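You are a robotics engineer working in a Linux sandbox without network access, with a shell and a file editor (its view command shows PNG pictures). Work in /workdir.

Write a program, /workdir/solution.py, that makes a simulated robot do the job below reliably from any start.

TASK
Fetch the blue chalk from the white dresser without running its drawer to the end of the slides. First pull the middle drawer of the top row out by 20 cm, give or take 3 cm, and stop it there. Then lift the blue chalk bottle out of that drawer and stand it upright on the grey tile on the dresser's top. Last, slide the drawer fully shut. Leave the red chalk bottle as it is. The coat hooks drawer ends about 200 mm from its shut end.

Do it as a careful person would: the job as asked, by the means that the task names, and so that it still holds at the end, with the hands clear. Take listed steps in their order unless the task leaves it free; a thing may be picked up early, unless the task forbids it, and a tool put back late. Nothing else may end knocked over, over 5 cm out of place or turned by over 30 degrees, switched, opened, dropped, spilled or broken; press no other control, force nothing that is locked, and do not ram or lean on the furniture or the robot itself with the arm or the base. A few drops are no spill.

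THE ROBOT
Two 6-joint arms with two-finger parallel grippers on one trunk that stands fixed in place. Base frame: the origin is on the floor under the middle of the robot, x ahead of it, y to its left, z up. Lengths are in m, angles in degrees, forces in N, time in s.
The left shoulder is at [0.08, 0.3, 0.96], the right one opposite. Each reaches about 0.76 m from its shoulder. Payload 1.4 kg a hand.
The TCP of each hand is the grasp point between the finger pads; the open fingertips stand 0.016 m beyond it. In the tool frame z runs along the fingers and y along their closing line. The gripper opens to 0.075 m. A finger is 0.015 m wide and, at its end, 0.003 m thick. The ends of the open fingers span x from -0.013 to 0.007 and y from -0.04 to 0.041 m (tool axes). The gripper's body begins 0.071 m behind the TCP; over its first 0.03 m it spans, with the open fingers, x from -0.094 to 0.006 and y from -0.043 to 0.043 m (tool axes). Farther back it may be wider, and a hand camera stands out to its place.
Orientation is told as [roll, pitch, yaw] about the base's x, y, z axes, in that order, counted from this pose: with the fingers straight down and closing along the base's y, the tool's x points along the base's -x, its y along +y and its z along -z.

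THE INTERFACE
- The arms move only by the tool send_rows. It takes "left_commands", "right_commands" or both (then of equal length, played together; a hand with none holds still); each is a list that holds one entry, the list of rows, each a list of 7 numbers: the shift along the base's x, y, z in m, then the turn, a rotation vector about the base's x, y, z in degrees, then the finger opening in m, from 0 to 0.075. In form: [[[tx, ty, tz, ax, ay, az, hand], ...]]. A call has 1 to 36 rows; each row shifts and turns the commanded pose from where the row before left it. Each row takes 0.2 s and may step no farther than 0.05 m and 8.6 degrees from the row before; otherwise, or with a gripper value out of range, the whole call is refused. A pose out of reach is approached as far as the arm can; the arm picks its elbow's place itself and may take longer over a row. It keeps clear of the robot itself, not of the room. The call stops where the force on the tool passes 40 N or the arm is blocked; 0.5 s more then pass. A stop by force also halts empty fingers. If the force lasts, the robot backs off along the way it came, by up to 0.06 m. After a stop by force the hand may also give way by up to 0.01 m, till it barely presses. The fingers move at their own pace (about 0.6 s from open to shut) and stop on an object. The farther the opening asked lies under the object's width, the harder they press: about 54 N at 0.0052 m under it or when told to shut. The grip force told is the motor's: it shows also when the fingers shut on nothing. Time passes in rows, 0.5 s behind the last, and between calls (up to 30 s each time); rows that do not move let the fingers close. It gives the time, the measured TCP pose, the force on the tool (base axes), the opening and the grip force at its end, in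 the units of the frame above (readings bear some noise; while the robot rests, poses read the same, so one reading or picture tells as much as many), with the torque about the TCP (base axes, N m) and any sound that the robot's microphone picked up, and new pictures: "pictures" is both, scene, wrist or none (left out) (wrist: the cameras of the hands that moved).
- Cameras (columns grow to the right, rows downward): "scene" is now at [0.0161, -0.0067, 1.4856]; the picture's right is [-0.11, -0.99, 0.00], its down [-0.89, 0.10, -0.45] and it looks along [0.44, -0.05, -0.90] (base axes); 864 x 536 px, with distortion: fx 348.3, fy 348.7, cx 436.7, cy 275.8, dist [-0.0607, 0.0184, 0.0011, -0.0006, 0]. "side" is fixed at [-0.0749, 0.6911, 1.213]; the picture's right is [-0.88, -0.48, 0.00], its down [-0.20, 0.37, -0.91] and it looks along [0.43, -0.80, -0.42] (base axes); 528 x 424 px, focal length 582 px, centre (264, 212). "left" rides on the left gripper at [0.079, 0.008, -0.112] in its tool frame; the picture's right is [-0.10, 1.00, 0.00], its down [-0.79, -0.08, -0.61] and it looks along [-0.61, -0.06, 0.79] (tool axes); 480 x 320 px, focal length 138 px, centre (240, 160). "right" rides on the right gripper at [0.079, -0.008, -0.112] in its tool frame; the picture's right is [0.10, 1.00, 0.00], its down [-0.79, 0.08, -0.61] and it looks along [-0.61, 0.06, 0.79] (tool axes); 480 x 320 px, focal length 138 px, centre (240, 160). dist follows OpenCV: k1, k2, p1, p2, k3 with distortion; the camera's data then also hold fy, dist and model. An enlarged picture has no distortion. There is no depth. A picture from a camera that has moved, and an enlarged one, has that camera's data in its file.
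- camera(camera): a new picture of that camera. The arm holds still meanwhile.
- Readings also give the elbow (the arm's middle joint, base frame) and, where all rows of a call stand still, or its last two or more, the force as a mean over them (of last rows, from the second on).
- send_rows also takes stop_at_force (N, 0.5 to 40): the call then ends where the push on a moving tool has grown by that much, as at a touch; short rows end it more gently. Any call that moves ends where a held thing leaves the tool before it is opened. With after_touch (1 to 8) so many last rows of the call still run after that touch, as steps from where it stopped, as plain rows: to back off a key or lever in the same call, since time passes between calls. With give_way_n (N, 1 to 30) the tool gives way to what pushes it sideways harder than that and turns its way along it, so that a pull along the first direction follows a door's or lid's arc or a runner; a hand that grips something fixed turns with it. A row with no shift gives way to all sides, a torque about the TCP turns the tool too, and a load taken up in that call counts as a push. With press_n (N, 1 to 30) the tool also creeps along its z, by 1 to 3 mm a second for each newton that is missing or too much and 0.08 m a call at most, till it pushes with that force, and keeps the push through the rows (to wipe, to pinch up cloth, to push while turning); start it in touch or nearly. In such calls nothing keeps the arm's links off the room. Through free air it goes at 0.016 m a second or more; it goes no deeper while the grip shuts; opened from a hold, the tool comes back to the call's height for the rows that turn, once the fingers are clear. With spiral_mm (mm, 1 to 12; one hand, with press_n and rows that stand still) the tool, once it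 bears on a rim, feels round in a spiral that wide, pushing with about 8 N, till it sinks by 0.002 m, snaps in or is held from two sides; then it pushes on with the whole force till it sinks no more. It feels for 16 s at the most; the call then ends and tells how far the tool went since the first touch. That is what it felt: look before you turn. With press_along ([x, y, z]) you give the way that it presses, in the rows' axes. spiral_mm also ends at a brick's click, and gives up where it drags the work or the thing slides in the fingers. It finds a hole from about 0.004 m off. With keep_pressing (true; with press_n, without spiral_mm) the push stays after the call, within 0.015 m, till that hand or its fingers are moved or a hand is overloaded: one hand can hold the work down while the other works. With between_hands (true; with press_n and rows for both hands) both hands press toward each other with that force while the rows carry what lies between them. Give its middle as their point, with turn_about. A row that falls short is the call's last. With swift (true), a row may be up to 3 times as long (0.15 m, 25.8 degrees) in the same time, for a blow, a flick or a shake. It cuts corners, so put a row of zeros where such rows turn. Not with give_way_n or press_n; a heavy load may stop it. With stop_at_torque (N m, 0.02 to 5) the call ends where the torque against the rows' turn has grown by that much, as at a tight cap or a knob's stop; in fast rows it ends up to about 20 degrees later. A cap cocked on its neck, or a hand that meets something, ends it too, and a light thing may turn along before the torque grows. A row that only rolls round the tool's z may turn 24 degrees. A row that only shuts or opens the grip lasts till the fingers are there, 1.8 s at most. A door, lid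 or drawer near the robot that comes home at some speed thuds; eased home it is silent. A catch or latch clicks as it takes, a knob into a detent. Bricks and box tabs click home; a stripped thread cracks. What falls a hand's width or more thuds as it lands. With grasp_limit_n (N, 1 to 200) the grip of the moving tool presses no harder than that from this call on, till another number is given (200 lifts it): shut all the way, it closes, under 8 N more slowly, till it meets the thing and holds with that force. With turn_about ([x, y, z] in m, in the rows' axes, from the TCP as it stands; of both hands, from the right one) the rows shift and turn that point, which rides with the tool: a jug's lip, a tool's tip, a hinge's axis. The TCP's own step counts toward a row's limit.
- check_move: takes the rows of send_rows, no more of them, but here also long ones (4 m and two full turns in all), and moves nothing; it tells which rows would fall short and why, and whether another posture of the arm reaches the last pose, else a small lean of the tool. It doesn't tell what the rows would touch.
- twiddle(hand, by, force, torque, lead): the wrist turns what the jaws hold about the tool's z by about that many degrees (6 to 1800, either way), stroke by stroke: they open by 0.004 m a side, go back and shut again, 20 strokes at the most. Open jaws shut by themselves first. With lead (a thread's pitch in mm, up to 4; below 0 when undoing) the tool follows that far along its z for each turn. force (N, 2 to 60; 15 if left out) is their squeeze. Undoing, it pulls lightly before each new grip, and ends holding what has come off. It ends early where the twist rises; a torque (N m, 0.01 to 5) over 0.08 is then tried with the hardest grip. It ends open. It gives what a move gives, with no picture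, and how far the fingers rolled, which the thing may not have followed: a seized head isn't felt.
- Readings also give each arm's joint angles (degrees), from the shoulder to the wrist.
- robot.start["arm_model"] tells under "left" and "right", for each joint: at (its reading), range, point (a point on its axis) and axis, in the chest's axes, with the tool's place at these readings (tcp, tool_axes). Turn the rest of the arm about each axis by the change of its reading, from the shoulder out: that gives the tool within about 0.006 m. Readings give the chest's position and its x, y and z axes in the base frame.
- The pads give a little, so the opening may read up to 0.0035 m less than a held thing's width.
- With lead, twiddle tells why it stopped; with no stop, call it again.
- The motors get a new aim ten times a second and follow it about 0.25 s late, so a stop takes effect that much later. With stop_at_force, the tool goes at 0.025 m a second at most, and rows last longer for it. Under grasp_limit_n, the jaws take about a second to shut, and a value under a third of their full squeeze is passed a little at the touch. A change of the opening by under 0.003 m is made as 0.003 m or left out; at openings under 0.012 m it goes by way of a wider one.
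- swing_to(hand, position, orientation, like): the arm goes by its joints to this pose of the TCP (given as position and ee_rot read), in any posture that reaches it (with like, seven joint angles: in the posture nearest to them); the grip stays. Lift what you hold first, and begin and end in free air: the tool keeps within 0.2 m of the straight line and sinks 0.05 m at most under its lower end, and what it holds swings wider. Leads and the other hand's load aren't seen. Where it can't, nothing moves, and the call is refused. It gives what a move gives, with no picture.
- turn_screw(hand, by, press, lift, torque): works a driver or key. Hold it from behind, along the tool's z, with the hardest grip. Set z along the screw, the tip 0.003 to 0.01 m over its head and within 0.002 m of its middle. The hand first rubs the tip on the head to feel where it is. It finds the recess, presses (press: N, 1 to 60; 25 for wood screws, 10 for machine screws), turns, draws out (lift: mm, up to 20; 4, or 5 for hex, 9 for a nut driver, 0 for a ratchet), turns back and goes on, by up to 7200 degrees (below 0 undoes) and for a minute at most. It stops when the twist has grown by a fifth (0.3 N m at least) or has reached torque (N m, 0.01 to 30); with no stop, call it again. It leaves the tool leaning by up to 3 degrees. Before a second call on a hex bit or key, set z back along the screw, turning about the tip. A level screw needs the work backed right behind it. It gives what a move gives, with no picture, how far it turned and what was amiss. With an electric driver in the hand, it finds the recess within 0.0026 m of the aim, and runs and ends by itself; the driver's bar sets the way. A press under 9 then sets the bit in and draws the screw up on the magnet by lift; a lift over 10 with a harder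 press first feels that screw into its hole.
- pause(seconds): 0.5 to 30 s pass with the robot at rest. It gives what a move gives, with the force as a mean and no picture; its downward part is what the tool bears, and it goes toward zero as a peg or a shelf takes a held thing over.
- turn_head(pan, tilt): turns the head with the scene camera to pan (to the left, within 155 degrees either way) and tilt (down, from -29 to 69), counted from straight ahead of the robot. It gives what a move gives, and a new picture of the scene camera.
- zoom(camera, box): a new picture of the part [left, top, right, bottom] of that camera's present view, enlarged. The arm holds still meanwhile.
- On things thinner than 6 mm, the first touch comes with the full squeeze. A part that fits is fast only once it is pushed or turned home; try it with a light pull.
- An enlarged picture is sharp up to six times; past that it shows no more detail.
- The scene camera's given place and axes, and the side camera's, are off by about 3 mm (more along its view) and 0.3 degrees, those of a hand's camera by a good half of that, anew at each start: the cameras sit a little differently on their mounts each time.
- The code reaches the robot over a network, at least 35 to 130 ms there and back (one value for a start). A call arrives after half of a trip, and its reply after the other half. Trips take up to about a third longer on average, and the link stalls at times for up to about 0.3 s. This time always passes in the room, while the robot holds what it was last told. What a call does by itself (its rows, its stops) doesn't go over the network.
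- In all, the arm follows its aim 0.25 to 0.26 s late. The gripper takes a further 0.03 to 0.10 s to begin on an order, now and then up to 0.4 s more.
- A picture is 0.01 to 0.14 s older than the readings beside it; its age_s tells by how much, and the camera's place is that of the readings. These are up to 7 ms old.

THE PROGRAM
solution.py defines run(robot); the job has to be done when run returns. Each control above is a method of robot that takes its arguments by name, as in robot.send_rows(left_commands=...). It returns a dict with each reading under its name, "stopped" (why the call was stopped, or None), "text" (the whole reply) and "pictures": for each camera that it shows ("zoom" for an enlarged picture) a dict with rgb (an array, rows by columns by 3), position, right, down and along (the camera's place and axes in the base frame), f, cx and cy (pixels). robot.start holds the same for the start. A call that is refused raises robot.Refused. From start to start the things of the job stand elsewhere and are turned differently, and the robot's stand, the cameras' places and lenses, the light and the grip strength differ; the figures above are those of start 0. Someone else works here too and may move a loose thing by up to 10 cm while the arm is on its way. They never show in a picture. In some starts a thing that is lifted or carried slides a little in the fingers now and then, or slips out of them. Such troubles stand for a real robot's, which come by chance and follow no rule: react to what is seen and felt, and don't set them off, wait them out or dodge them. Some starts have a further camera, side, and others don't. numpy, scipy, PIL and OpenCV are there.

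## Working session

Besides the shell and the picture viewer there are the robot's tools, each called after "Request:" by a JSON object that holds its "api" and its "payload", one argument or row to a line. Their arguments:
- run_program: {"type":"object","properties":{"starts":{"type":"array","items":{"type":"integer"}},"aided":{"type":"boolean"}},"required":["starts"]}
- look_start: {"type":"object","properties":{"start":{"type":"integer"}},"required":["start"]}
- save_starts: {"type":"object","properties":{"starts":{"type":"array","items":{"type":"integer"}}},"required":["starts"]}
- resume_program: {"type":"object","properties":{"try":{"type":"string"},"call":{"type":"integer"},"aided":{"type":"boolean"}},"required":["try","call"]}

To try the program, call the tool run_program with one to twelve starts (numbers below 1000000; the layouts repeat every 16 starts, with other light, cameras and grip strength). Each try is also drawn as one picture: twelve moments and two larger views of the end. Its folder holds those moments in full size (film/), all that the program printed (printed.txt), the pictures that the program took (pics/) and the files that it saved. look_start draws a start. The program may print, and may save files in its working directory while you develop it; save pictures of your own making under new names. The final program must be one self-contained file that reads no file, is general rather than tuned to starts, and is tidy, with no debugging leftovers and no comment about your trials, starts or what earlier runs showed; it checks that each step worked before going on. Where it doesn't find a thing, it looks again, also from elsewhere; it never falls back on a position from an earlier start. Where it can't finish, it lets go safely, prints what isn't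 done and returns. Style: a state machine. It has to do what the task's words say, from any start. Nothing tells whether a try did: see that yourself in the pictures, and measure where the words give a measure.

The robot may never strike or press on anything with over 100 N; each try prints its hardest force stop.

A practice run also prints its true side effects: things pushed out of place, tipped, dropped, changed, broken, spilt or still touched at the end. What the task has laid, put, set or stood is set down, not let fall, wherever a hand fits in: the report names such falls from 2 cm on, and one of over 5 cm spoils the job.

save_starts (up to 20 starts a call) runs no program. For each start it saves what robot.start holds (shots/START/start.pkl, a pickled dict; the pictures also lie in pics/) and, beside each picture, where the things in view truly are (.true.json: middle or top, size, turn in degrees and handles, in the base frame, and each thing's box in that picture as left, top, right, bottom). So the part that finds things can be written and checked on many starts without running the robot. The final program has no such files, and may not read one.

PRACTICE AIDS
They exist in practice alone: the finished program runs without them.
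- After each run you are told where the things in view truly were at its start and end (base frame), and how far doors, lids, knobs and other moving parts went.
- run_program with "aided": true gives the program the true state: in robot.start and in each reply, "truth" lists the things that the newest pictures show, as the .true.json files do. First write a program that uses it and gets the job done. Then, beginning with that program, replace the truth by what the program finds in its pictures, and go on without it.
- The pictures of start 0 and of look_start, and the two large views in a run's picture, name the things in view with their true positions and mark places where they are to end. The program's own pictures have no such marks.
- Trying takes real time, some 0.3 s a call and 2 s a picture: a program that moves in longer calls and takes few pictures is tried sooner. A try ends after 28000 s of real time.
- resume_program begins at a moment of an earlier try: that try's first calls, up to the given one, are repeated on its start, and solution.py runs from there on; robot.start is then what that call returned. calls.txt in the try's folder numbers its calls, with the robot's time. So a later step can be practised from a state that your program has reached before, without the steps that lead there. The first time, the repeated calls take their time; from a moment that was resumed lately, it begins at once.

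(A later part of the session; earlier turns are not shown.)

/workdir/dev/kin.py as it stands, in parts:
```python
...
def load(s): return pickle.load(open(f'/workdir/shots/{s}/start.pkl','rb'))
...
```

```bash
cd /workdir; cat src/40_body.py
```

```text
# --------------------------------------------------------------------------- the robot

class Trouble(Exception):
    """A step cannot be carried out as planned."""


class Hand:
    """One arm: what it reads, what it was told to hold, and how far it truly is from its reading."""

    def __init__(self, robot, name):
        self.robot, self.name, self.reading = robot, name, robot.start
        self.side = 1 if name == "left" else -1
        self.arm = Arm(robot.start["arm_model"][name], np.array(robot.start["chest position"], float))
        self.grip, self.aim, self.error = WIDE_OPEN, self.read(), (np.zeros(3), np.eye(3))

    def read(self):
        turn = Rotation.from_euler("xyz", self.reading[self.name + "_ee_rot"], degrees=True)
        return np.array(self.reading[self.name + "_position"], float), turn.as_matrix() @ TOOL_AT_ZERO

    def pose(self):
        p, axes = self.read()
        return p + axes @ self.error[0], axes @ self.error[1]

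    def wrist(self):
        p, axes = self.pose()
        return p + axes @ self.arm.wrist_in_tool

    def correct(self, shift, turn):
        """Take in that the hand is truly where this motion takes it."""
        (p, axes), (read_p, read_axes) = self.pose(), self.read()
        self.error = (shift + turn @ p - read_p) @ read_axes, read_axes.T @ turn @ axes

    def start_afresh(self):
        """Forget the error; the hand, empty and in free air, is at its aim."""
        self.aim, self.error = self.read(), (np.zeros(3), np.eye(3))

    def lag(self):
        return self.aim[0] - self.read()[0]

    def width(self):
        return self.reading[self.name + "_width"]

    def force(self):
        return np.array(self.reading[self.name + "_force"], float)

    def spheres(self):
        """Spheres (x, y, z, radius) over the arm as it stands, from its base to its fingertips."""
        p, axes = self.pose()
        _, centres, radii = self.arm.solve(p, axes)
        balls = hand_spheres(self.width())
        upper_arm = np.c_[np.linspace(centres[-1], self.arm.base, 6), np.full(6, 0.06)]
        return np.vstack([np.c_[centres, radii], upper_arm, np.c_[p + balls[:, :3] @ axes.T, balls[:, 3]]])

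    def send(self, rows, **options):
        """Play rows; tells whether they ran to their end."""
        self.reading = self.robot.send_rows(**{self.name + "_commands": [rows]}, **options)
        self.grip = rows[-1][6]
        return not self.reading["stopped"]

    def set_grip(self, opening, **options):
        self.send([[0, 0, 0, 0, 0, 0, opening]], **options)

    def rows(self, p, axes, step):
        """Rows that lead the aim along poses, starting and ending gently."""
        p, axes = np.vstack([self.aim[0], p]), np.concatenate([[self.aim[1]], axes])
        count = int(np.ceil(path_run(p, axes)[-1] / step)) + 2
        pace = np.minimum(np.minimum(np.arange(1, count + 1), np.arange(count, 0, -1)), 3)
        p, axes = resample(p, axes, np.r_[0, np.cumsum(pace)] / pace.sum())
        return np.c_[np.diff(p, axis=0), np.degrees(turn_between(axes[:-1], axes[1:])), np.full(count, self.grip)]

    def can_aim(self, p, axes):
        """Whether the robot itself finds the straight way to this aim within reach."""
        rows = self.rows([p], [axes], 0.03)
        return "fall short" not in self.robot.check_move(**{self.name + "_commands": [rows.tolist()]})["text"]

    def follow(self, p, axes, step):
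        """Lead the aim along poses; tells whether it got to the last one."""
        rows = self.rows(p, axes, step)
        for part in np.array_split(rows, int(np.ceil(len(rows) / 36))):
            if not self.send(part.tolist()):
                self.aim = self.read()
                return False
        self.aim = p[-1], axes[-1]
        return True

    def glide(self, p, axes, step):
        return self.follow([p], [axes], step)

    def nudge(self, shift, step):
        return self.glide(self.aim[0] + shift, self.aim[1], step)

    def steer(self, p, axes, step):
        """Lead the tool along poses, aiming off by as much as it now hangs off its aim."""
        most = MOST_LAG_LOADED if self.grip == 0 else MOST_LAG
        lag = self.lag() / max(1, np.linalg.norm(self.lag()) / (0.7 * most))
        twist = turn_between(self.read()[1], self.aim[1])
        axes = axes @ self.error[1].T
        if not self.follow(p - axes @ self.error[0] + lag, turned(axes, twist), step):
            raise Trouble(f"the {self.name} arm was stopped: {self.reading['stopped']}")
        if np.linalg.norm(self.lag()) > most:
            self.glide(self.read()[0] + lag, turned(self.read()[1], twist), 0.01)
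            raise Trouble(f"the {self.name} hand is held back")

    def track(self, path, start=0, end=None):
        """Follow a path in stretches, the shorter and slower the less room there is."""
        run = path_run(path.p, path.axes)
        end = len(run) - 1 if end is None else end
        while start < end:
            stretch = np.clip(6 * np.minimum.accumulate(path.gap[start:end + 1]) - 0.03, 0.02, 0.3)
            count = max(1, np.sum(run[start:end + 1] - run[start] <= stretch) - 1)
            part = slice(start + 1, start + count + 1)
            self.steer(path.p[part], path.axes[part], np.clip(stretch[count] / 5, 0.008, 0.03))
            start += count

    def draw_back(self, shift):
        """Move straight on in short stretches, keeping to the line."""
        p, axes = self.pose()
        for share in (0.15, 0.35, 0.65, 1):
            self.steer(p[None] + share * shift, axes[None], 0.008)

    def settle(self, p, axes, within=0.002):
        """Bring the tool, in free air, to a pose nearby."""
        for _ in range(4):
            now_p, now_axes = self.pose()
            if np.linalg.norm(p - now_p) < within and np.linalg.norm(turn_between(now_axes, axes)) < np.radians(2):
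                break
            self.steer(p[None], axes[None], 0.008)

    def touch_down(self, farthest):
        """Sink till what is held bears on something; tells whether it did."""
        top = self.read()[0][2]
        free_lag = self.lag()[2]
        while top - self.read()[0][2] < farthest:
            before = self.read()[0][2]
            if not self.nudge(-0.005 * UP, 0.005):
                return False
            if before - self.read()[0][2] > 0.0025:
                free_lag = self.lag()[2]
            elif free_lag - self.lag()[2] > 0.011:
                return self.nudge(0.006 * UP, 0.005)
        return False


class Eyes:
    """The head's camera and those of the hands."""

    def __init__(self, robot, hands):
        self.robot, self.scene = robot, View(robot.start["pictures"]["scene"])
        self.mounts = {hand: (Lens(robot.start["pictures"][hand.name]), *hand.read()) for hand in hands}

    def turn(self, pan, tilt=57.0):
        self.scene = View(self.robot.turn_head(pan=float(pan), tilt=tilt)["pictures"]["scene"])
        return self.scene

    def look(self):
        self.scene = View(self.robot.camera(camera="scene")["pictures"]["scene"])
        return self.scene

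    def close_up(self, points, margin, hand=None):
        """An enlarged view of points, from the head or from a hand; None if they are out of sight.

        A hand's view is set where the hand truly is, as far as that is known.
        """
        around = (points[:, None] + margin * np.vstack([np.eye(3), -np.eye(3)])).reshape(-1, 3)
        lens = self.scene
        if hand:
            (lens, start_p, start_axes), (p, axes) = self.mounts[hand], hand.pose()
            around = start_p + (around - p) @ axes @ start_axes.T
        if lens.hidden(around, []).mean() > 0.7:
            return None
        pixels = np.clip(lens.pixels(around), 0, lens.size)
        half = lens.size * np.clip((np.ptp(pixels, axis=0) / lens.size).max(), 1 / 6, 1) / 2
        middle = np.clip((pixels.min(axis=0) + pixels.max(axis=0)) / 2, half, lens.size - half)
        box = [int(round(v)) for v in (*(middle - half), *(middle + half))]
        view = View(self.robot.zoom(camera=hand.name if hand else "scene", box=box)["pictures"]["zoom"])
        if hand:
            turn = axes @ hand.read()[1].T
            view.position, view.axes = p + turn @ (view.position - hand.read()[0]), view.axes @ turn.T
        return view
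```

```bash
cd /workdir; cat src/50_job.py; cat dev/harness.py dev/none.py dev/mk.sh dev/lg.sh dev/ed.py
```

```text
# --------------------------------------------------------------------------- the job

class Job:
    """The state machine. Each state does one step, checks it and returns the next state."""

    def __init__(self, robot):
        self.robot = robot
        self.hands = [Hand(robot, name) for name in ("left", "right")]
        self.eyes = Eyes(robot, self.hands)
        self.room = self.planner = None
        self.bottle = None  # where it was last seen or stood
        self.held = None  # the bottle in the tool's frame, while it is carried
        self.hold = None  # the grip that a hand is at, or is about to reach
        self.by_edge = False  # whether the drawer is taken by its front's edge
        self.failed_holds = []
        self.opened = self.delivered = self.shut = False
        self.visits = Counter()

    def run(self):
        state = self.find_dresser
        while state:
            self.visits[state] += 1
            if self.visits[state] > MOST_VISITS:
                print(f"Too many attempts at: {state.__name__}.")
                return self.give_up()
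            try:
                state = state()
            except (Trouble, self.robot.Refused) as trouble:
                print(f"{state.__name__}: {trouble}")
                state = self.recover

    # ---- states: the dresser and its drawer

    def find_dresser(self):
        """Find the dresser, draw the arms aside and measure where the shut handle is."""
        for hand in self.hands:
            p, axes = hand.read()
            hand.glide(hand.arm.base + 0.25 * unit((p - hand.arm.base) * [1, 1, 0]), axes, 0.03)
        self.room = find_dresser(self.eyes.scene)
        for pan in (0, 35, -35, 70, -70):
            self.room = self.room or find_dresser(self.eyes.turn(pan))
        if not self.room:
            raise Trouble("no dresser in sight")
        for hand in self.hands:
            self.park(hand)
        self.room = find_dresser(self.eyes.turn(bearing(self.room.origin))) or self.room
        self.room.origin = self.see_handle(0.0) * [1, 1, 0]
        return self.grip_drawer

    def grip_drawer(self):
        """Take the handle; or the front's upper edge, where the robot's plate leaves little room at the handle."""
        room = self.room
        hands = sorted(self.hands, key=lambda h: np.linalg.norm(h.arm.base - room.handle(room.opening)) + 0.01 * h.side)
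        cramped = self.handle_hold(hands[0])[1] < 0.02
        self.by_edge = room.opening > HALF_SHUT + 0.02 and cramped if self.delivered else room.opening > HALF_SHUT - 0.02
        holds = [self.edge_hold(hand) if self.by_edge else self.handle_hold(hand)[0] for hand in hands]
        hold, path = self.first_approach(holds, np.c_[room.bar(), np.full(9, BAR_RADIUS)])
        hand = hold.hand

        def locate():
            view = self.eyes.close_up(room.bar(), 0.035, hand)
            return view and match_handle(view, room, room.opening, hand.wrist(), HAND_DOUBT)

        self.home_in(hold, path, locate, (0.12, STANDOFF, 0.03))
        hand.set_grip(0.0, grasp_limit_n=200)
        if abs(hand.width() - (FRONT_INSIDE - FRONT if self.by_edge else 2 * BAR_RADIUS)) > 0.006:
            raise Trouble("the fingers missed the drawer")
        self.failed_holds = []
        return self.push_shut if self.delivered and not self.by_edge else self.slide

    def slide(self):
        """Slide the drawer to its mark, or as far as the robot's plate lets the hand go."""
        hand, room = self.hold.hand, self.room
        mark = HALF_SHUT if self.delivered else OPEN_WISHED
        tilts = np.arange(0, -26, -2.0) if self.by_edge else np.arange(35, 10, -2.0)
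        zero = room.opening + hand.read()[0] @ room.inward
        for _ in range(12):
            room.opening = zero - (hand.read()[0] + ARM_STRETCH * hand.force()) @ room.inward
            if abs(mark - room.opening) < 0.003 or hand.width() < BAR_RADIUS:
                break
            aim = hand.aim[0] - room.inward * np.clip(mark - room.opening, -0.04, 0.04)
            axes = next((axes for axes in self.off_plate(hand, aim, tilts) if hand.can_aim(aim, axes)), None)
            if axes is None or not hand.glide(aim, axes, 0.008):
                break
        return self.leave_drawer

    def push_shut(self):
        """Slide the drawer in, ease it home and press till it gives no further."""
        hand, room = self.hold.hand, self.room
        zero, pressed = room.opening + hand.read()[0] @ room.inward, 0.0
        for _ in range(40):
            before = room.opening
            stride = np.clip(room.opening - 0.015, 0.005, 0.04)
            axes = next(iter(self.off_plate(hand, hand.read()[0], np.arange(45, 10, -2.0))), self.hold.axes)
            if not hand.glide(hand.aim[0] + room.inward * stride, axes, 0.008 if stride > 0.01 else 0.001):
                break
            room.opening = zero - hand.read()[0] @ room.inward
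            pressed = pressed + stride if before - room.opening < 0.45 * stride and room.opening < 0.03 else 0.0
            if pressed > 0.004 + 0.01 * self.visits[self.push_shut] or -hand.force() @ room.inward > MOST_PUSH:
                break
        room.opening = max(room.opening, 0.0)
        return self.leave_drawer

    def leave_drawer(self):
        """Stop pulling or pushing, then let go."""
        hand = self.hold.hand
        self.hold = self.edge_hold(hand) if self.by_edge else self.handle_hold(hand)[0]
        hand.glide(hand.read()[0], self.hold.axes @ hand.error[1].T, 0.008)
        self.back_out()
        return self.check_drawer

    def check_drawer(self):
        room = self.room
        rough = rough_opening(self.eyes.look(), room)
        room.opening = (room.origin - self.see_handle(room.opening if rough is None else rough)) @ room.inward
        if self.delivered:
            self.shut = room.opening < SHUT_WITHIN * np.clip(self.visits[self.push_shut], 1, 3)
            return self.survey if self.shut else self.grip_drawer
        least = OPEN_AMPLE if self.visits[self.slide] < 3 and not self.opened else OPEN_LEAST
        self.opened = least <= room.opening <= OPEN_MOST
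        return self.survey if self.opened else self.grip_drawer

    # ---- states: the bottle

    def survey(self):
        """Look for the bottle, the tile and what stands near; decide what is left to do."""
        room = self.room
        self.eyes.look()
        self.bottle = self.see_bottle()
        room.tile = self.see_tile(self.bottle)
        if room.tile is None:
            raise Trouble("the tile is not in sight")
        if self.bottle is None:
            return self.search_drawer
        wanted = BOTTLE_RADIUS if self.visits[self.set_down] < 3 else BOTTLE_RADIUS / 2
        self.delivered = self.bottle.upright() and self.bottle.foot[2] > TOP_Z and room.tile.margin(self.bottle.foot) > wanted
        if self.delivered:
            return self.finish if self.shut else self.grip_drawer
        return self.grasp

    def search_drawer(self):
        raise Trouble("the blue bottle is not in sight")

    def grasp(self):
        room, bottle = self.room, self.bottle
        self.planner = Planner(self.hands, room)
        hold, path = self.first_approach(self.planner.grasps(bottle), bottle.spheres())
        hand = hold.hand

        def locate():
            view = self.eyes.close_up(bottle.body(), 0.035, hand)
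            return view and match_bottle(view, bottle, hand.wrist(), HAND_DOUBT)

        self.home_in(hold, path, locate, (0.18, 0.11, STANDOFF, 0.03))
        hand.set_grip(0.0, grasp_limit_n=BOTTLE_SQUEEZE)
        if abs(hand.width() - 2 * BOTTLE_RADIUS) > 0.007:
            raise Trouble("the fingers missed the bottle")
        self.held, self.bottle, self.failed_holds = bottle.in_tool(*hand.pose()), None, []
        self.see_held()
        return self.carry

    def carry(self):
        """Take the bottle to just above the best place for it."""
        hand, held = self.hold.hand, self.held
        checker = self.checker(hand, load=held.spheres())
        p, axes = hand.pose()
        lifted = p + 0.012 * UP, axes
        for hold in self.planner.places(hand, held)[:12]:
            path = checker.route(lifted, checker.over(hold))
            if path:
                break
        else:
            raise Trouble("no way to a place for the bottle")
        hand.settle(*lifted, 0.005)
        hand.track(path)
        self.hold = hold
        return self.line_up

    def line_up(self):
        """Before the bottle goes down, see how it sits in the fingers and whether the tile is still there."""
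        hand, room, held = self.hold.hand, self.room, self.held
        spot = held.in_base(self.hold.p, self.hold.axes).foot
        self.see_held()
        if spot[2] > FLOOR_Z + 0.1:
            self.eyes.look()
            tile = self.see_tile(self.held.in_base(*hand.pose()))
            if tile and np.linalg.norm(tile.middle - room.tile.middle) > 0.02:
                room.tile = tile
                self.planner = Planner(self.hands, room)
                return self.carry
            expected = self.held.in_base(*hand.pose())
            motion = match_bottle(self.eyes.close_up(expected.body(), 0.035), expected, hand.wrist(), HAND_DOUBT)
            if motion:
                hand.correct(*motion)
        axes = turned(self.hold.axes, least_turn(self.hold.axes @ self.held.axis, UP))
        self.hold = self.hold._replace(p=spot - axes @ self.held.foot, axes=axes)
        return self.set_down

    def set_down(self):
        hand, p, axes = self.hold[:3]
        hand.settle(*self.checker(hand).over(self.hold), 0.004)
        hand.steer(p[None] + 0.018 * UP, axes[None], 0.006)
        hand.steer(p[None] + 0.012 * UP, axes[None], 0.006)
        if not hand.touch_down(0.05):
            raise Trouble("the bottle found no footing")
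        hand.correct(UP * (p + axes @ self.held.foot - self.held.in_base(*hand.pose()).foot), np.eye(3))
        self.bottle = Bottle(self.held.in_base(*hand.pose()).foot, UP)
        self.held = None
        self.back_out()
        return self.survey

    # ---- states: the end

    def recover(self):
        """After trouble: go on carrying a bottle that is still held; else clear the way and look again."""
        if self.room is None or self.visits[self.grip_drawer] == 0:
            return self.find_dresser
        if self.held and self.hold.hand.width() > BOTTLE_RADIUS:
            return self.carry
        self.held = None
        if self.hold:
            self.failed_holds.append(self.hold)
            self.back_out()
        for hand in self.hands:
            self.park(hand)
        return self.check_drawer

    def finish(self):
        print("Done: the blue chalk stands on the tile and the drawer is shut.")

    def give_up(self):
        print("Not done.")

    # ---- looking

    def see_handle(self, opening):
        view = self.eyes.close_up(self.room.bar(opening), 0.06)
        middle = self.room.handle(opening)
        motion = view and match_handle(view, self.room, opening, middle, [0.03, 0.03] + [1e-4] * 4)
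        if motion is None:
            raise Trouble("the handle is not in sight")
        return motion[0] + motion[1] @ middle

    def see_tile(self, bottle):
        covers = [hand.spheres() for hand in self.hands] + ([bottle.spheres()] if bottle else [])
        return survey_top(self.eyes.scene, self.room, np.vstack(covers) + [0, 0, 0, 0.02])

    def see_bottle(self):
        """The bottle, from close views of the places where it may be; None if the head doesn't see it."""
        room, scene = self.room, self.eyes.scene
        depth, side = grid([FRONT - room.opening, TOP_EDGE], [-INSIDE_HALF, INSIDE_HALF])
        places = [(FLOOR_Z, room.world(np.c_[depth, side, FRONT_TOP + 0 * side]), 0.01)] * (not self.shut)
        places += [(TOP_Z, scene.at_height(scene.rays([patch.mean(axis=0)]), TOP_Z + 0.06), 0.13)
                   for patch in blue_over(scene, room, TOP_Z)[:4]]
        if self.bottle and self.bottle.foot[2] > FLOOR_Z + 0.1:
            places.insert(0, (TOP_Z, self.bottle.body(), 0.08))
        for floor, points, margin in places:
            view = self.eyes.close_up(points, margin)
            bottle = view and find_bottle(view, room, floor)
            if bottle and floor == TOP_Z and room.tile and room.tile.margin(bottle.foot) > 0:
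                return find_bottle(view, room, TILE_Z) or bottle
            if bottle:
                return bottle
        return None

    def see_held(self):
        """Measure how the bottle sits between the pads."""
        hand = self.hold.hand
        expected = self.held.in_base(*hand.pose())
        view = self.eyes.close_up(expected.body(), 0.02, hand)
        motion = view and match_bottle(view, expected, hand.pose()[0], [0.008] * 3 + [0.08] * 3)
        if motion:
            seen = expected.in_base(*motion).in_tool(*hand.pose())
            self.held = Bottle(seen.foot * [1, 0, 1], unit(seen.axis * [1, 0, 1]))

    # ---- moving

    def checker(self, hand, things=None, load=None):
        others = [other.spheres() for other in self.hands if other is not hand] + ([] if things is None else [things])
        return Checker(hand.arm, self.room, hand.grip if load is None else hand.width(), np.vstack(others), load)

    def off_plate(self, hand, p, tilts):
        """The tool's axes on the drawer, for those tilts that keep hand and wrist off the robot's plate."""
        axes = bar_jaws(self.room.yaw, tilts, hand.side) @ hand.error[1].T
        _, centres, radii = self.checker(hand).spheres(p, axes)
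        return axes[(box_distance(*np.moveaxis(centres, -1, 0), *PLATE_BOX) - radii).min(axis=1) > 0.004]

    def handle_hold(self, hand):
        """The hold on the handle that has most room between plate and drawer; and that room."""
        room = self.room
        bar, tilts = room.handle(room.opening), np.arange(35, 9, -1.0)
        axes, ways = bar_jaws(room.yaw, tilts, hand.side), -leaning(room.yaw, tilts - 6)
        on_way = bar + np.multiply.outer(np.linspace(0, STANDOFF, 5), ways)
        checker = Checker(hand.arm, room, AROUND_BAR)
        checker.balls = checker.balls[checker.balls[:, 2] < -0.03]  # the fingertips have the same room at any tilt
        gap = checker.margins(on_way, np.repeat([axes], 5, axis=0))[1].min(axis=0)
        best = np.argmax(np.minimum(gap, 0.03))
        return Hold(hand, bar + 0.002 * axes[best, :, 2], axes[best], ways[best], AROUND_BAR), gap[best]

    def edge_hold(self, hand):
        room = self.room
        p = room.world([(FRONT + FRONT_INSIDE) / 2 - room.opening, 0, FRONT_TOP - 0.022])
        return Hold(hand, p, bar_jaws(room.yaw, 0.0, hand.side), UP, AROUND_BOTTLE)

    def first_approach(self, holds, thing):
        """The first hold that hasn't failed and that a path leads to, past the thing's spheres; and that path."""
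        fresh = [hold for hold in holds if not any(alike(hold, failed) for failed in self.failed_holds)]
        for hold in fresh[:10] + holds[:10]:
            hand, before = hold.hand, (hold.p + STANDOFF * hold.way, hold.axes)
            if hand.arm.solve(hold.p, hold.axes)[0] < 0:
                continue
            if hand.grip != hold.opening:
                hand.set_grip(hold.opening)
            route = self.checker(hand, thing).route(hand.pose(), before)
            if route:
                last = self.checker(hand).straight(before, (hold.p, hold.axes))
                return hold, Path(*(np.concatenate(parts) for parts in zip(route, last)))
        raise Trouble("no clear way for the hand")

    def home_in(self, hold, path, locate, distances):
        """Follow a path to a hold; at these distances from it, locate tells where the thing shows."""
        hand, run, at = hold.hand, path_run(path.p, path.axes), 0
        for distance in distances:
            stop = np.searchsorted(run, run[-1] - distance - 1e-4)
            self.hold = hold if distance < STANDOFF else None
            hand.track(path, at, stop)
            at, motion = stop, locate()
            if motion is None and distance == STANDOFF:
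                raise Trouble("the thing is not where it was")
            if motion:
                shift, turn = motion
                if np.linalg.norm((hand.pose()[0] - shift) @ turn - hand.read()[0]) > MOST_OFF:
                    raise Trouble("the thing has been moved")
                hand.correct(-shift @ turn, turn.T)
            hand.settle(path.p[at], path.axes[at], 0.002 + 0.03 * distance)
        hand.track(path, at)
        hand.settle(hold.p, hold.axes, 0.003)

    def back_out(self):
        """Open the fingers, leave the hold the way that it was reached, and park."""
        (hand, p, _, way, opening), self.hold = self.hold, None
        hand.set_grip(opening)
        if np.linalg.norm(hand.pose()[0] - p) < STANDOFF:
            hand.draw_back(STANDOFF * way)
        self.park(hand)

    def park(self, hand):
        """Put the hand beside the robot, where it hides nothing."""
        azimuth = hand.side * np.clip(hand.side * self.room.yaw + 40, 25, 100)
        goal = hand.arm.base + 0.24 * level(azimuth), level_jaws(azimuth, 10.0)
        if np.linalg.norm(hand.pose()[0] - goal[0]) > 0.04:
            things = [np.c_[self.room.bar(), np.full(9, BAR_RADIUS)]] + ([self.bottle.spheres()] if self.bottle else [])
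            path = self.checker(hand, np.vstack(things)).route(hand.pose(), goal)
            if path is None:
                raise Trouble("no clear way back")
            hand.track(path)
        hand.start_afresh()


def run(robot):
    Job(robot).run()


# ---- dev harness
import pickle, time, functools
np.set_printoptions(precision=4, suppress=True, linewidth=220)
class Logged:
    def __init__(s, robot):
        s._r = robot; s.start = robot.start; s.Refused = robot.Refused; s.log = [('start', {}, robot.start)]; s.f = open('log.txt', 'w'); s.job=None; s.truth={}
    def note(s, *a):
        print(*a, file=s.f, flush=True)
    def __getattr__(s, name):
        fn = getattr(s._r, name)
        def call(**k):
            r = fn(**k); s.log.append((name, k, r))
            for t in r.get('truth') or []:
                s.truth[t['name']+str(t.get('colour',''))]=t
            if name == 'send_rows':
                for h in ('left', 'right'):
                    if h + '_commands' in k:
                        rows = np.array(k[h + '_commands'][0]); lag=''
                        if s.job:
                            H=[x for x in s.job.hands if x.name==h][0]; lag=((H.aim[0]+rows[:,:3].sum(0)-r[h+'_position'])*1000).round(0)
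                        extra = [l for l in r['text'].split('\n') if not l.startswith(('t:', 'left_', 'right_', 'chest', 'head', 'left joints', 'right joints'))]
                        s.note(f"  [{len(s.log)-1}] t{r['t']} {h[0]} n{len(rows)} d{(rows[:,:3].sum(0)*1000).round(0)} a{rows[:,3:6].sum(0).round(0)} g{rows[-1,6]:.3f} ->", r[h + '_position'], r[h + '_ee_rot'], 'lag',lag, 'F', r[h + '_force'], 'w', r[h + '_width'], r[h + '_grip_force'], r['stopped'] or '', extra or '')
            elif name!='check_move' or 'short' in r['text']: s.note(f"  [{len(s.log)-1}] {name}", k if name != 'check_move' else r['text'])
            return r
        return call
    def save(s):
        pickle.dump(s.log, open('log.pkl', 'wb'))
def fmt(o,room=None):
    if isinstance(o,Bottle): return f"B{o.foot.round(4)}{o.axis.round(3)}"
    if isinstance(o,Tile): return f"T{o.middle.round(4)}"
    if isinstance(o,Hold):
        z=o.axes[:,2]; y=o.axes[:,1]
        return f"H {o.hand.name} {o.p.round(3)} az{(np.degrees(np.arctan2(y[1],y[0]))+90)%360-180:.0f} t{np.degrees(np.arctan2(-o.axes[2,0],-z[2])):.0f} way{np.degrees(np.arccos(o.way[2])):.0f}"
    if isinstance(o,tuple): return '('+', '.join(fmt(x) for x in o)+')'
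    if isinstance(o,(Path,View)): return ''
    return str(o)
def run(robot):
    robot=Logged(robot); job=Job(robot); robot.job=job; G=globals(); fits=[]
    def wrap(owner,name,state=False):
        fn=getattr(owner,name) if owner is not None else G[name]
        @functools.wraps(fn)
        def w(*a,**k):
            if state: robot.note('STATE',name,f'cpu{time.process_time():.0f}')
            try: r=fn(*a,**k)
            except Trouble as e:
                robot.note('TROUBLE',name,e); raise
            errs=[((h.error[0]*1000).round(1),np.degrees(Rotation.from_matrix(h.error[1]).as_rotvec()).round(1)) for h in job.hands if h.error[0].any()]
            if state: robot.note('  END',name,'opening',job.room and round(job.room.opening,4),'bottle',fmt(job.bottle),'held',fmt(job.held),'hold',fmt(job.hold),fmt(job.room and job.room.tile),'err',errs)
            elif name=='correct': robot.note('  ERR',errs)
            else:
                if name=='match_bottle': bs=(a[1],r and a[1].in_base(*r))
                elif name=='find_bottle': bs=(None,r)
                else: bs=(None,None)
                robot.note('  SEE',name,fmt(bs) if 'bottle' in name else fmt(r) if name=='survey_top' else r and (r[0]+r[1]@a[1].handle(a[2]),np.degrees(Rotation.from_matrix(r[1]).as_rotvec()).round(1)))
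                fits.append((len(robot.log)-1,name,a[0].position,a[0].axes,[x and (x.foot,x.axis) for x in bs]))
            return r
        if owner is None: G[name]=w
        else: setattr(owner,name,w)
    for n in 'find_dresser grip_drawer slide push_shut leave_drawer check_drawer survey search_drawer grasp carry line_up set_down recover finish give_up'.split():
        if hasattr(Job,n): wrap(Job,n,True)
    for n in 'match_handle match_bottle find_bottle survey_top'.split(): wrap(None,n)
    wrap(Hand,'correct')
    try: (G['go'](robot,job) if 'go' in G else job.run())
    finally: robot.save(); pickle.dump(fits,open('fits.pkl','wb'))

#!/bin/bash
cd /workdir; if [ -z "$1" ]; then cat src/*.py > solution.py; else cat src/*.py dev/harness.py "$@" > solution.py; fi; python3 -c "import ast;ast.parse(open('solution.py').read())"
#!/bin/bash
# lg.sh run start [awk-state-regex] [width]
f=/workdir/runs/$(printf %03d $1)_start$2/log.txt
grep -v "zoom {\|camera {" $f | sed -e 's/array(//g' -e 's/  */ /g' | awk -v re="^STATE ($3)" '$0 ~ /^STATE/ {f=($0 ~ re)} f' | cut -c1-${4:-170}
def sub(f,a,b):
    f='/workdir/'+f; s=open(f).read(); assert s.count(a)>=1,(f,a); open(f,'w').write(s.replace(a,b))
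def cut(f,a,b,new):
    f='/workdir/'+f; s=open(f).read(); i=s.index(a); j=s.index(b,i) if b else len(s); open(f,'w').write(s[:i]+new+s[j:])
H,G,P,S,B,J=['src/'+x+'.py' for x in '00_head 10_geom 20_plan 30_see 40_body 50_job'.split()]
```

```bash
cd /workdir; ls; ls dev; ls runs 2>/dev/null | tail; cat dev/tr.py dev/ov.py dev/data.py
```

```text
dev
pics
runs
shots
solution.py
src
start0
a.png
b.png
base.py
c1.py
data.py
ed.py
gm.py
h1.py
h2.py
harness.py
kin.py
lg.sh
m0.png
m1.png
m2.png
m3.png
mk.sh
mont.py
none.py
ov.py
p1.py
p2.py
p3.py
p4.py
p5.py
p6.py
p7.py
p8.py
p9.py
pr.py
pr2.py
q1.py
q2.py
q3.py
q4.py
src_old
t1.py
t2.py
t3.py
t4.py
t5.py
tr.py
w0.png
w10.png
011_start0
012_start0
013_start0
014_start0
014_start1
014_start3
015_start13
015_start15
015_start3
015_start6
# tr.py run start from to : truth of the blue bottle at calls
from data import *
L=log(int(sys.argv[1]),int(sys.argv[2])); last=None
for i in range(int(sys.argv[3]),min(len(L),int(sys.argv[4])+1)):
    for t in L[i][2].get('truth') or []:
        if t['name']=='chalk bottle' and not(abs(t['yaw']+90)<1 and abs(t['centre'][2]-.92)<.001):
            s=f"{t['centre']} tilt{t.get('tilt')} z{t.get('foot_top_z')}"
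            if s!=last: print(i,s)
            last=s
# overlay of bottle fits: ov.py run start [cols]
from data import *
g=src(); globals().update(g)
def tiles(run,s,only=None):
    L=log(run,s); F=pickle.load(open(f'/workdir/runs/{run:03d}_start{s}/fits.pkl','rb')); out=[]
    for i,name,pos,axes,bs in F:
        if name not in('bottle_near','match_bottle','find_bottle') or (only and i not in only): continue
        pic=list(L[i][2]['pictures'].values())[0]; v=View(pic); v.position,v.axes=pos,axes
        im=np.ascontiguousarray(pic['rgb'][:,:,::-1]); im=np.clip(255*(im/255.)**.7,0,255).astype(np.uint8)
        for p in v.chalk_blue(): cv2.polylines(im,[p],True,(0,255,255),1)
        for b,c in zip(bs,((0,0,255),(0,255,0))):
            if b is not None:
                cv2.polylines(im,[cv2.convexHull(v.pixels(Bottle(*b).body()).round().astype(np.int32))],True,c,1)
        im=cv2.resize(im,(480,320),interpolation=cv2.INTER_AREA); cv2.putText(im,f'{s}:{i}',(3,14),0,.5,(255,255,255),1); out.append(im)
    return out
def sheet(out,cols=4,name='dev/a.png'):
    while len(out)%cols: out.append(0*out[0])
    cv2.imwrite('/workdir/'+name,np.vstack([np.hstack(out[i:i+cols]) for i in range(0,len(out),cols)]))
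if __name__=='__main__':
    sheet(tiles(int(sys.argv[1]),int(sys.argv[2]),[int(x) for x in sys.argv[3:]]))
import pickle,glob,numpy as np,sys,cv2
sys.path.insert(0,'/workdir/dev')
def src(*names):
    g={}
    exec(''.join(open(f).read() for f in sorted(glob.glob('/workdir/src/*.py'))),g); return g
def log(run,s): return pickle.load(open(f'/workdir/runs/{run:03d}_start{s}/log.pkl','rb'))
def pics(L): return [(i,n,k,c,p,r.get('truth')) for i,(n,k,r) in enumerate(L) for c,p in (r.get('pictures') or {}).items()]
S8=[0,1,3,4,5,6,7,8,9,10,11,12]
np.set_printoptions(precision=3,suppress=True,linewidth=200)
```

```bash
cd /workdir; python3 - <<'E'
import json,glob
f=sorted(glob.glob('shots/0/pics/*scene*.true.json'))[0]
d=json.load(open(f))
for t in (d if isinstance(d,list) else d.get('things',d)): print(str(t)[:260])
E
ls runs/015_start3 runs/015_start3/film; cat runs/015_start3/printed.txt
```

```text
{'name': 'coat hooks drawer', 'centre': [0.647, 0.05, 0.645], 'handles': [[0.462, 0.05, 0.703]], 'moves': 'slides', 'axis': [-1.0, 0.0, 0.0], 'now': 0.0, 'shut_open': [0.0, 0.32], 'box': [300, 216, 479, 276]}
{'name': 'floor tile', 'centre': [0.595, -0.063, 0.844], 'size': [0.15, 0.15, 0.009], 'yaw': -4.0, 'tilt': 0, 'foot_top_z': [0.84, 0.849], 'box': [401, 154, 467, 204]}
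{'name': 'wall tile', 'centre': [0.596, -0.43, 0.864], 'size': [0.15, 0.075, 0.007], 'yaw': -91.0, 'tilt': 0, 'foot_top_z': [0.861, 0.868], 'box': [549, 146, 618, 174]}
{'name': 'wall tile', 'centre': [0.596, -0.428, 0.85], 'size': [0.15, 0.075, 0.007], 'yaw': -89.0, 'tilt': 0, 'foot_top_z': [0.847, 0.854], 'box': [547, 155, 614, 177]}
{'name': 'wall tile', 'centre': [0.596, -0.431, 0.857], 'size': [0.15, 0.075, 0.007], 'yaw': -91.0, 'tilt': 0, 'foot_top_z': [0.854, 0.861], 'box': [550, 153, 617, 176]}
{'name': 'wall tile', 'centre': [0.596, -0.429, 0.843], 'size': [0.15, 0.075, 0.007], 'yaw': -90.0, 'tilt': 0, 'foot_top_z': [0.84, 0.847], 'box': [546, 158, 613, 179]}
{'name': 'chalk bottle', 'centre': [0.67, -0.303, 0.92], 'size': [0.051, 0.051, 0.16], 'yaw': -90.0, 'tilt': 0, 'foot_top_z': [0.84, 1.0], 'box': [513, 93, 547, 157]}
{'name': 'paint tin', 'centre': [0.611, 0.471, 0.901], 'size': [0.106, 0.106, 0.122], 'yaw': -92.0, 'tilt': 0, 'foot_top_z': [0.84, 0.962], 'box': [178, 183, 220, 213]}
{'name': 'wall tile', 'centre': [0.685, -0.431, 0.864], 'size': [0.15, 0.075, 0.007], 'yaw': -89.0, 'tilt': 0, 'foot_top_z': [0.861, 0.868], 'box': [541, 126, 601, 148]}
{'name': 'wall tile', 'centre': [0.686, -0.429, 0.857], 'size': [0.15, 0.075, 0.007], 'yaw': -94.0, 'tilt': 0, 'foot_top_z': [0.854, 0.861], 'box': [541, 130, 603, 149]}
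{'name': 'wall tile', 'centre': [0.686, -0.428, 0.85], 'size': [0.15, 0.075, 0.007], 'yaw': -87.0, 'tilt': 0, 'foot_top_z': [0.847, 0.854], 'box': [539, 131, 557, 153]}
{'name': 'wall tile', 'centre': [0.686, -0.432, 0.843], 'size': [0.15, 0.075, 0.007], 'yaw': -94.0, 'tilt': 0, 'foot_top_z': [0.84, 0.847]}
{'name': 'bulbs drawer', 'centre': [0.647, -0.386, 0.645], 'handles': [[0.462, -0.386, 0.703]], 'moves': 'slides', 'axis': [-1.0, 0.0, 0.0], 'now': 0.0, 'shut_open': [0.0, 0.32], 'box': [473, 202, 631, 262]}
{'name': 'wood filler tub', 'centre': [0.61, 0.612, 0.882], 'size': [0.104, 0.104, 0.084], 'yaw': -88.0, 'tilt': 0, 'foot_top_z': [0.84, 0.924], 'box': [146, 196, 172, 214]}
{'name': 'paint tin', 'centre': [0.734, 0.47, 0.901], 'size': [0.106, 0.106, 0.122], 'yaw': -86.0, 'tilt': 0, 'foot_top_z': [0.84, 0.962], 'box': [169, 100, 227, 132]}
{'name': 'rosettes drawer', 'centre': [0.647, 0.486, 0.645], 'handles': [[0.462, 0.486, 0.703]], 'moves': 'slides', 'axis': [-1.0, 0.0, 0.0], 'now': 0.0, 'shut_open': [0.0, 0.32], 'box': [150, 233, 324, 291]}
runs/015_start3:
calls.txt
film
film.png
fits.pkl
log.pkl
log.txt
pics
printed.txt
solution.py

runs/015_start3/film:
00_0s.png
01_22s.png
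02_45s.png
03_71s.png
04_92s.png
05_109s.png
06_133s.png
07_160s.png
08_189s.png
09_234s.png
10_290s.png
11_317s.png
set_down: the bottle found no footing
Done: the blue chalk stands on the tile and the drawer is shut.
```

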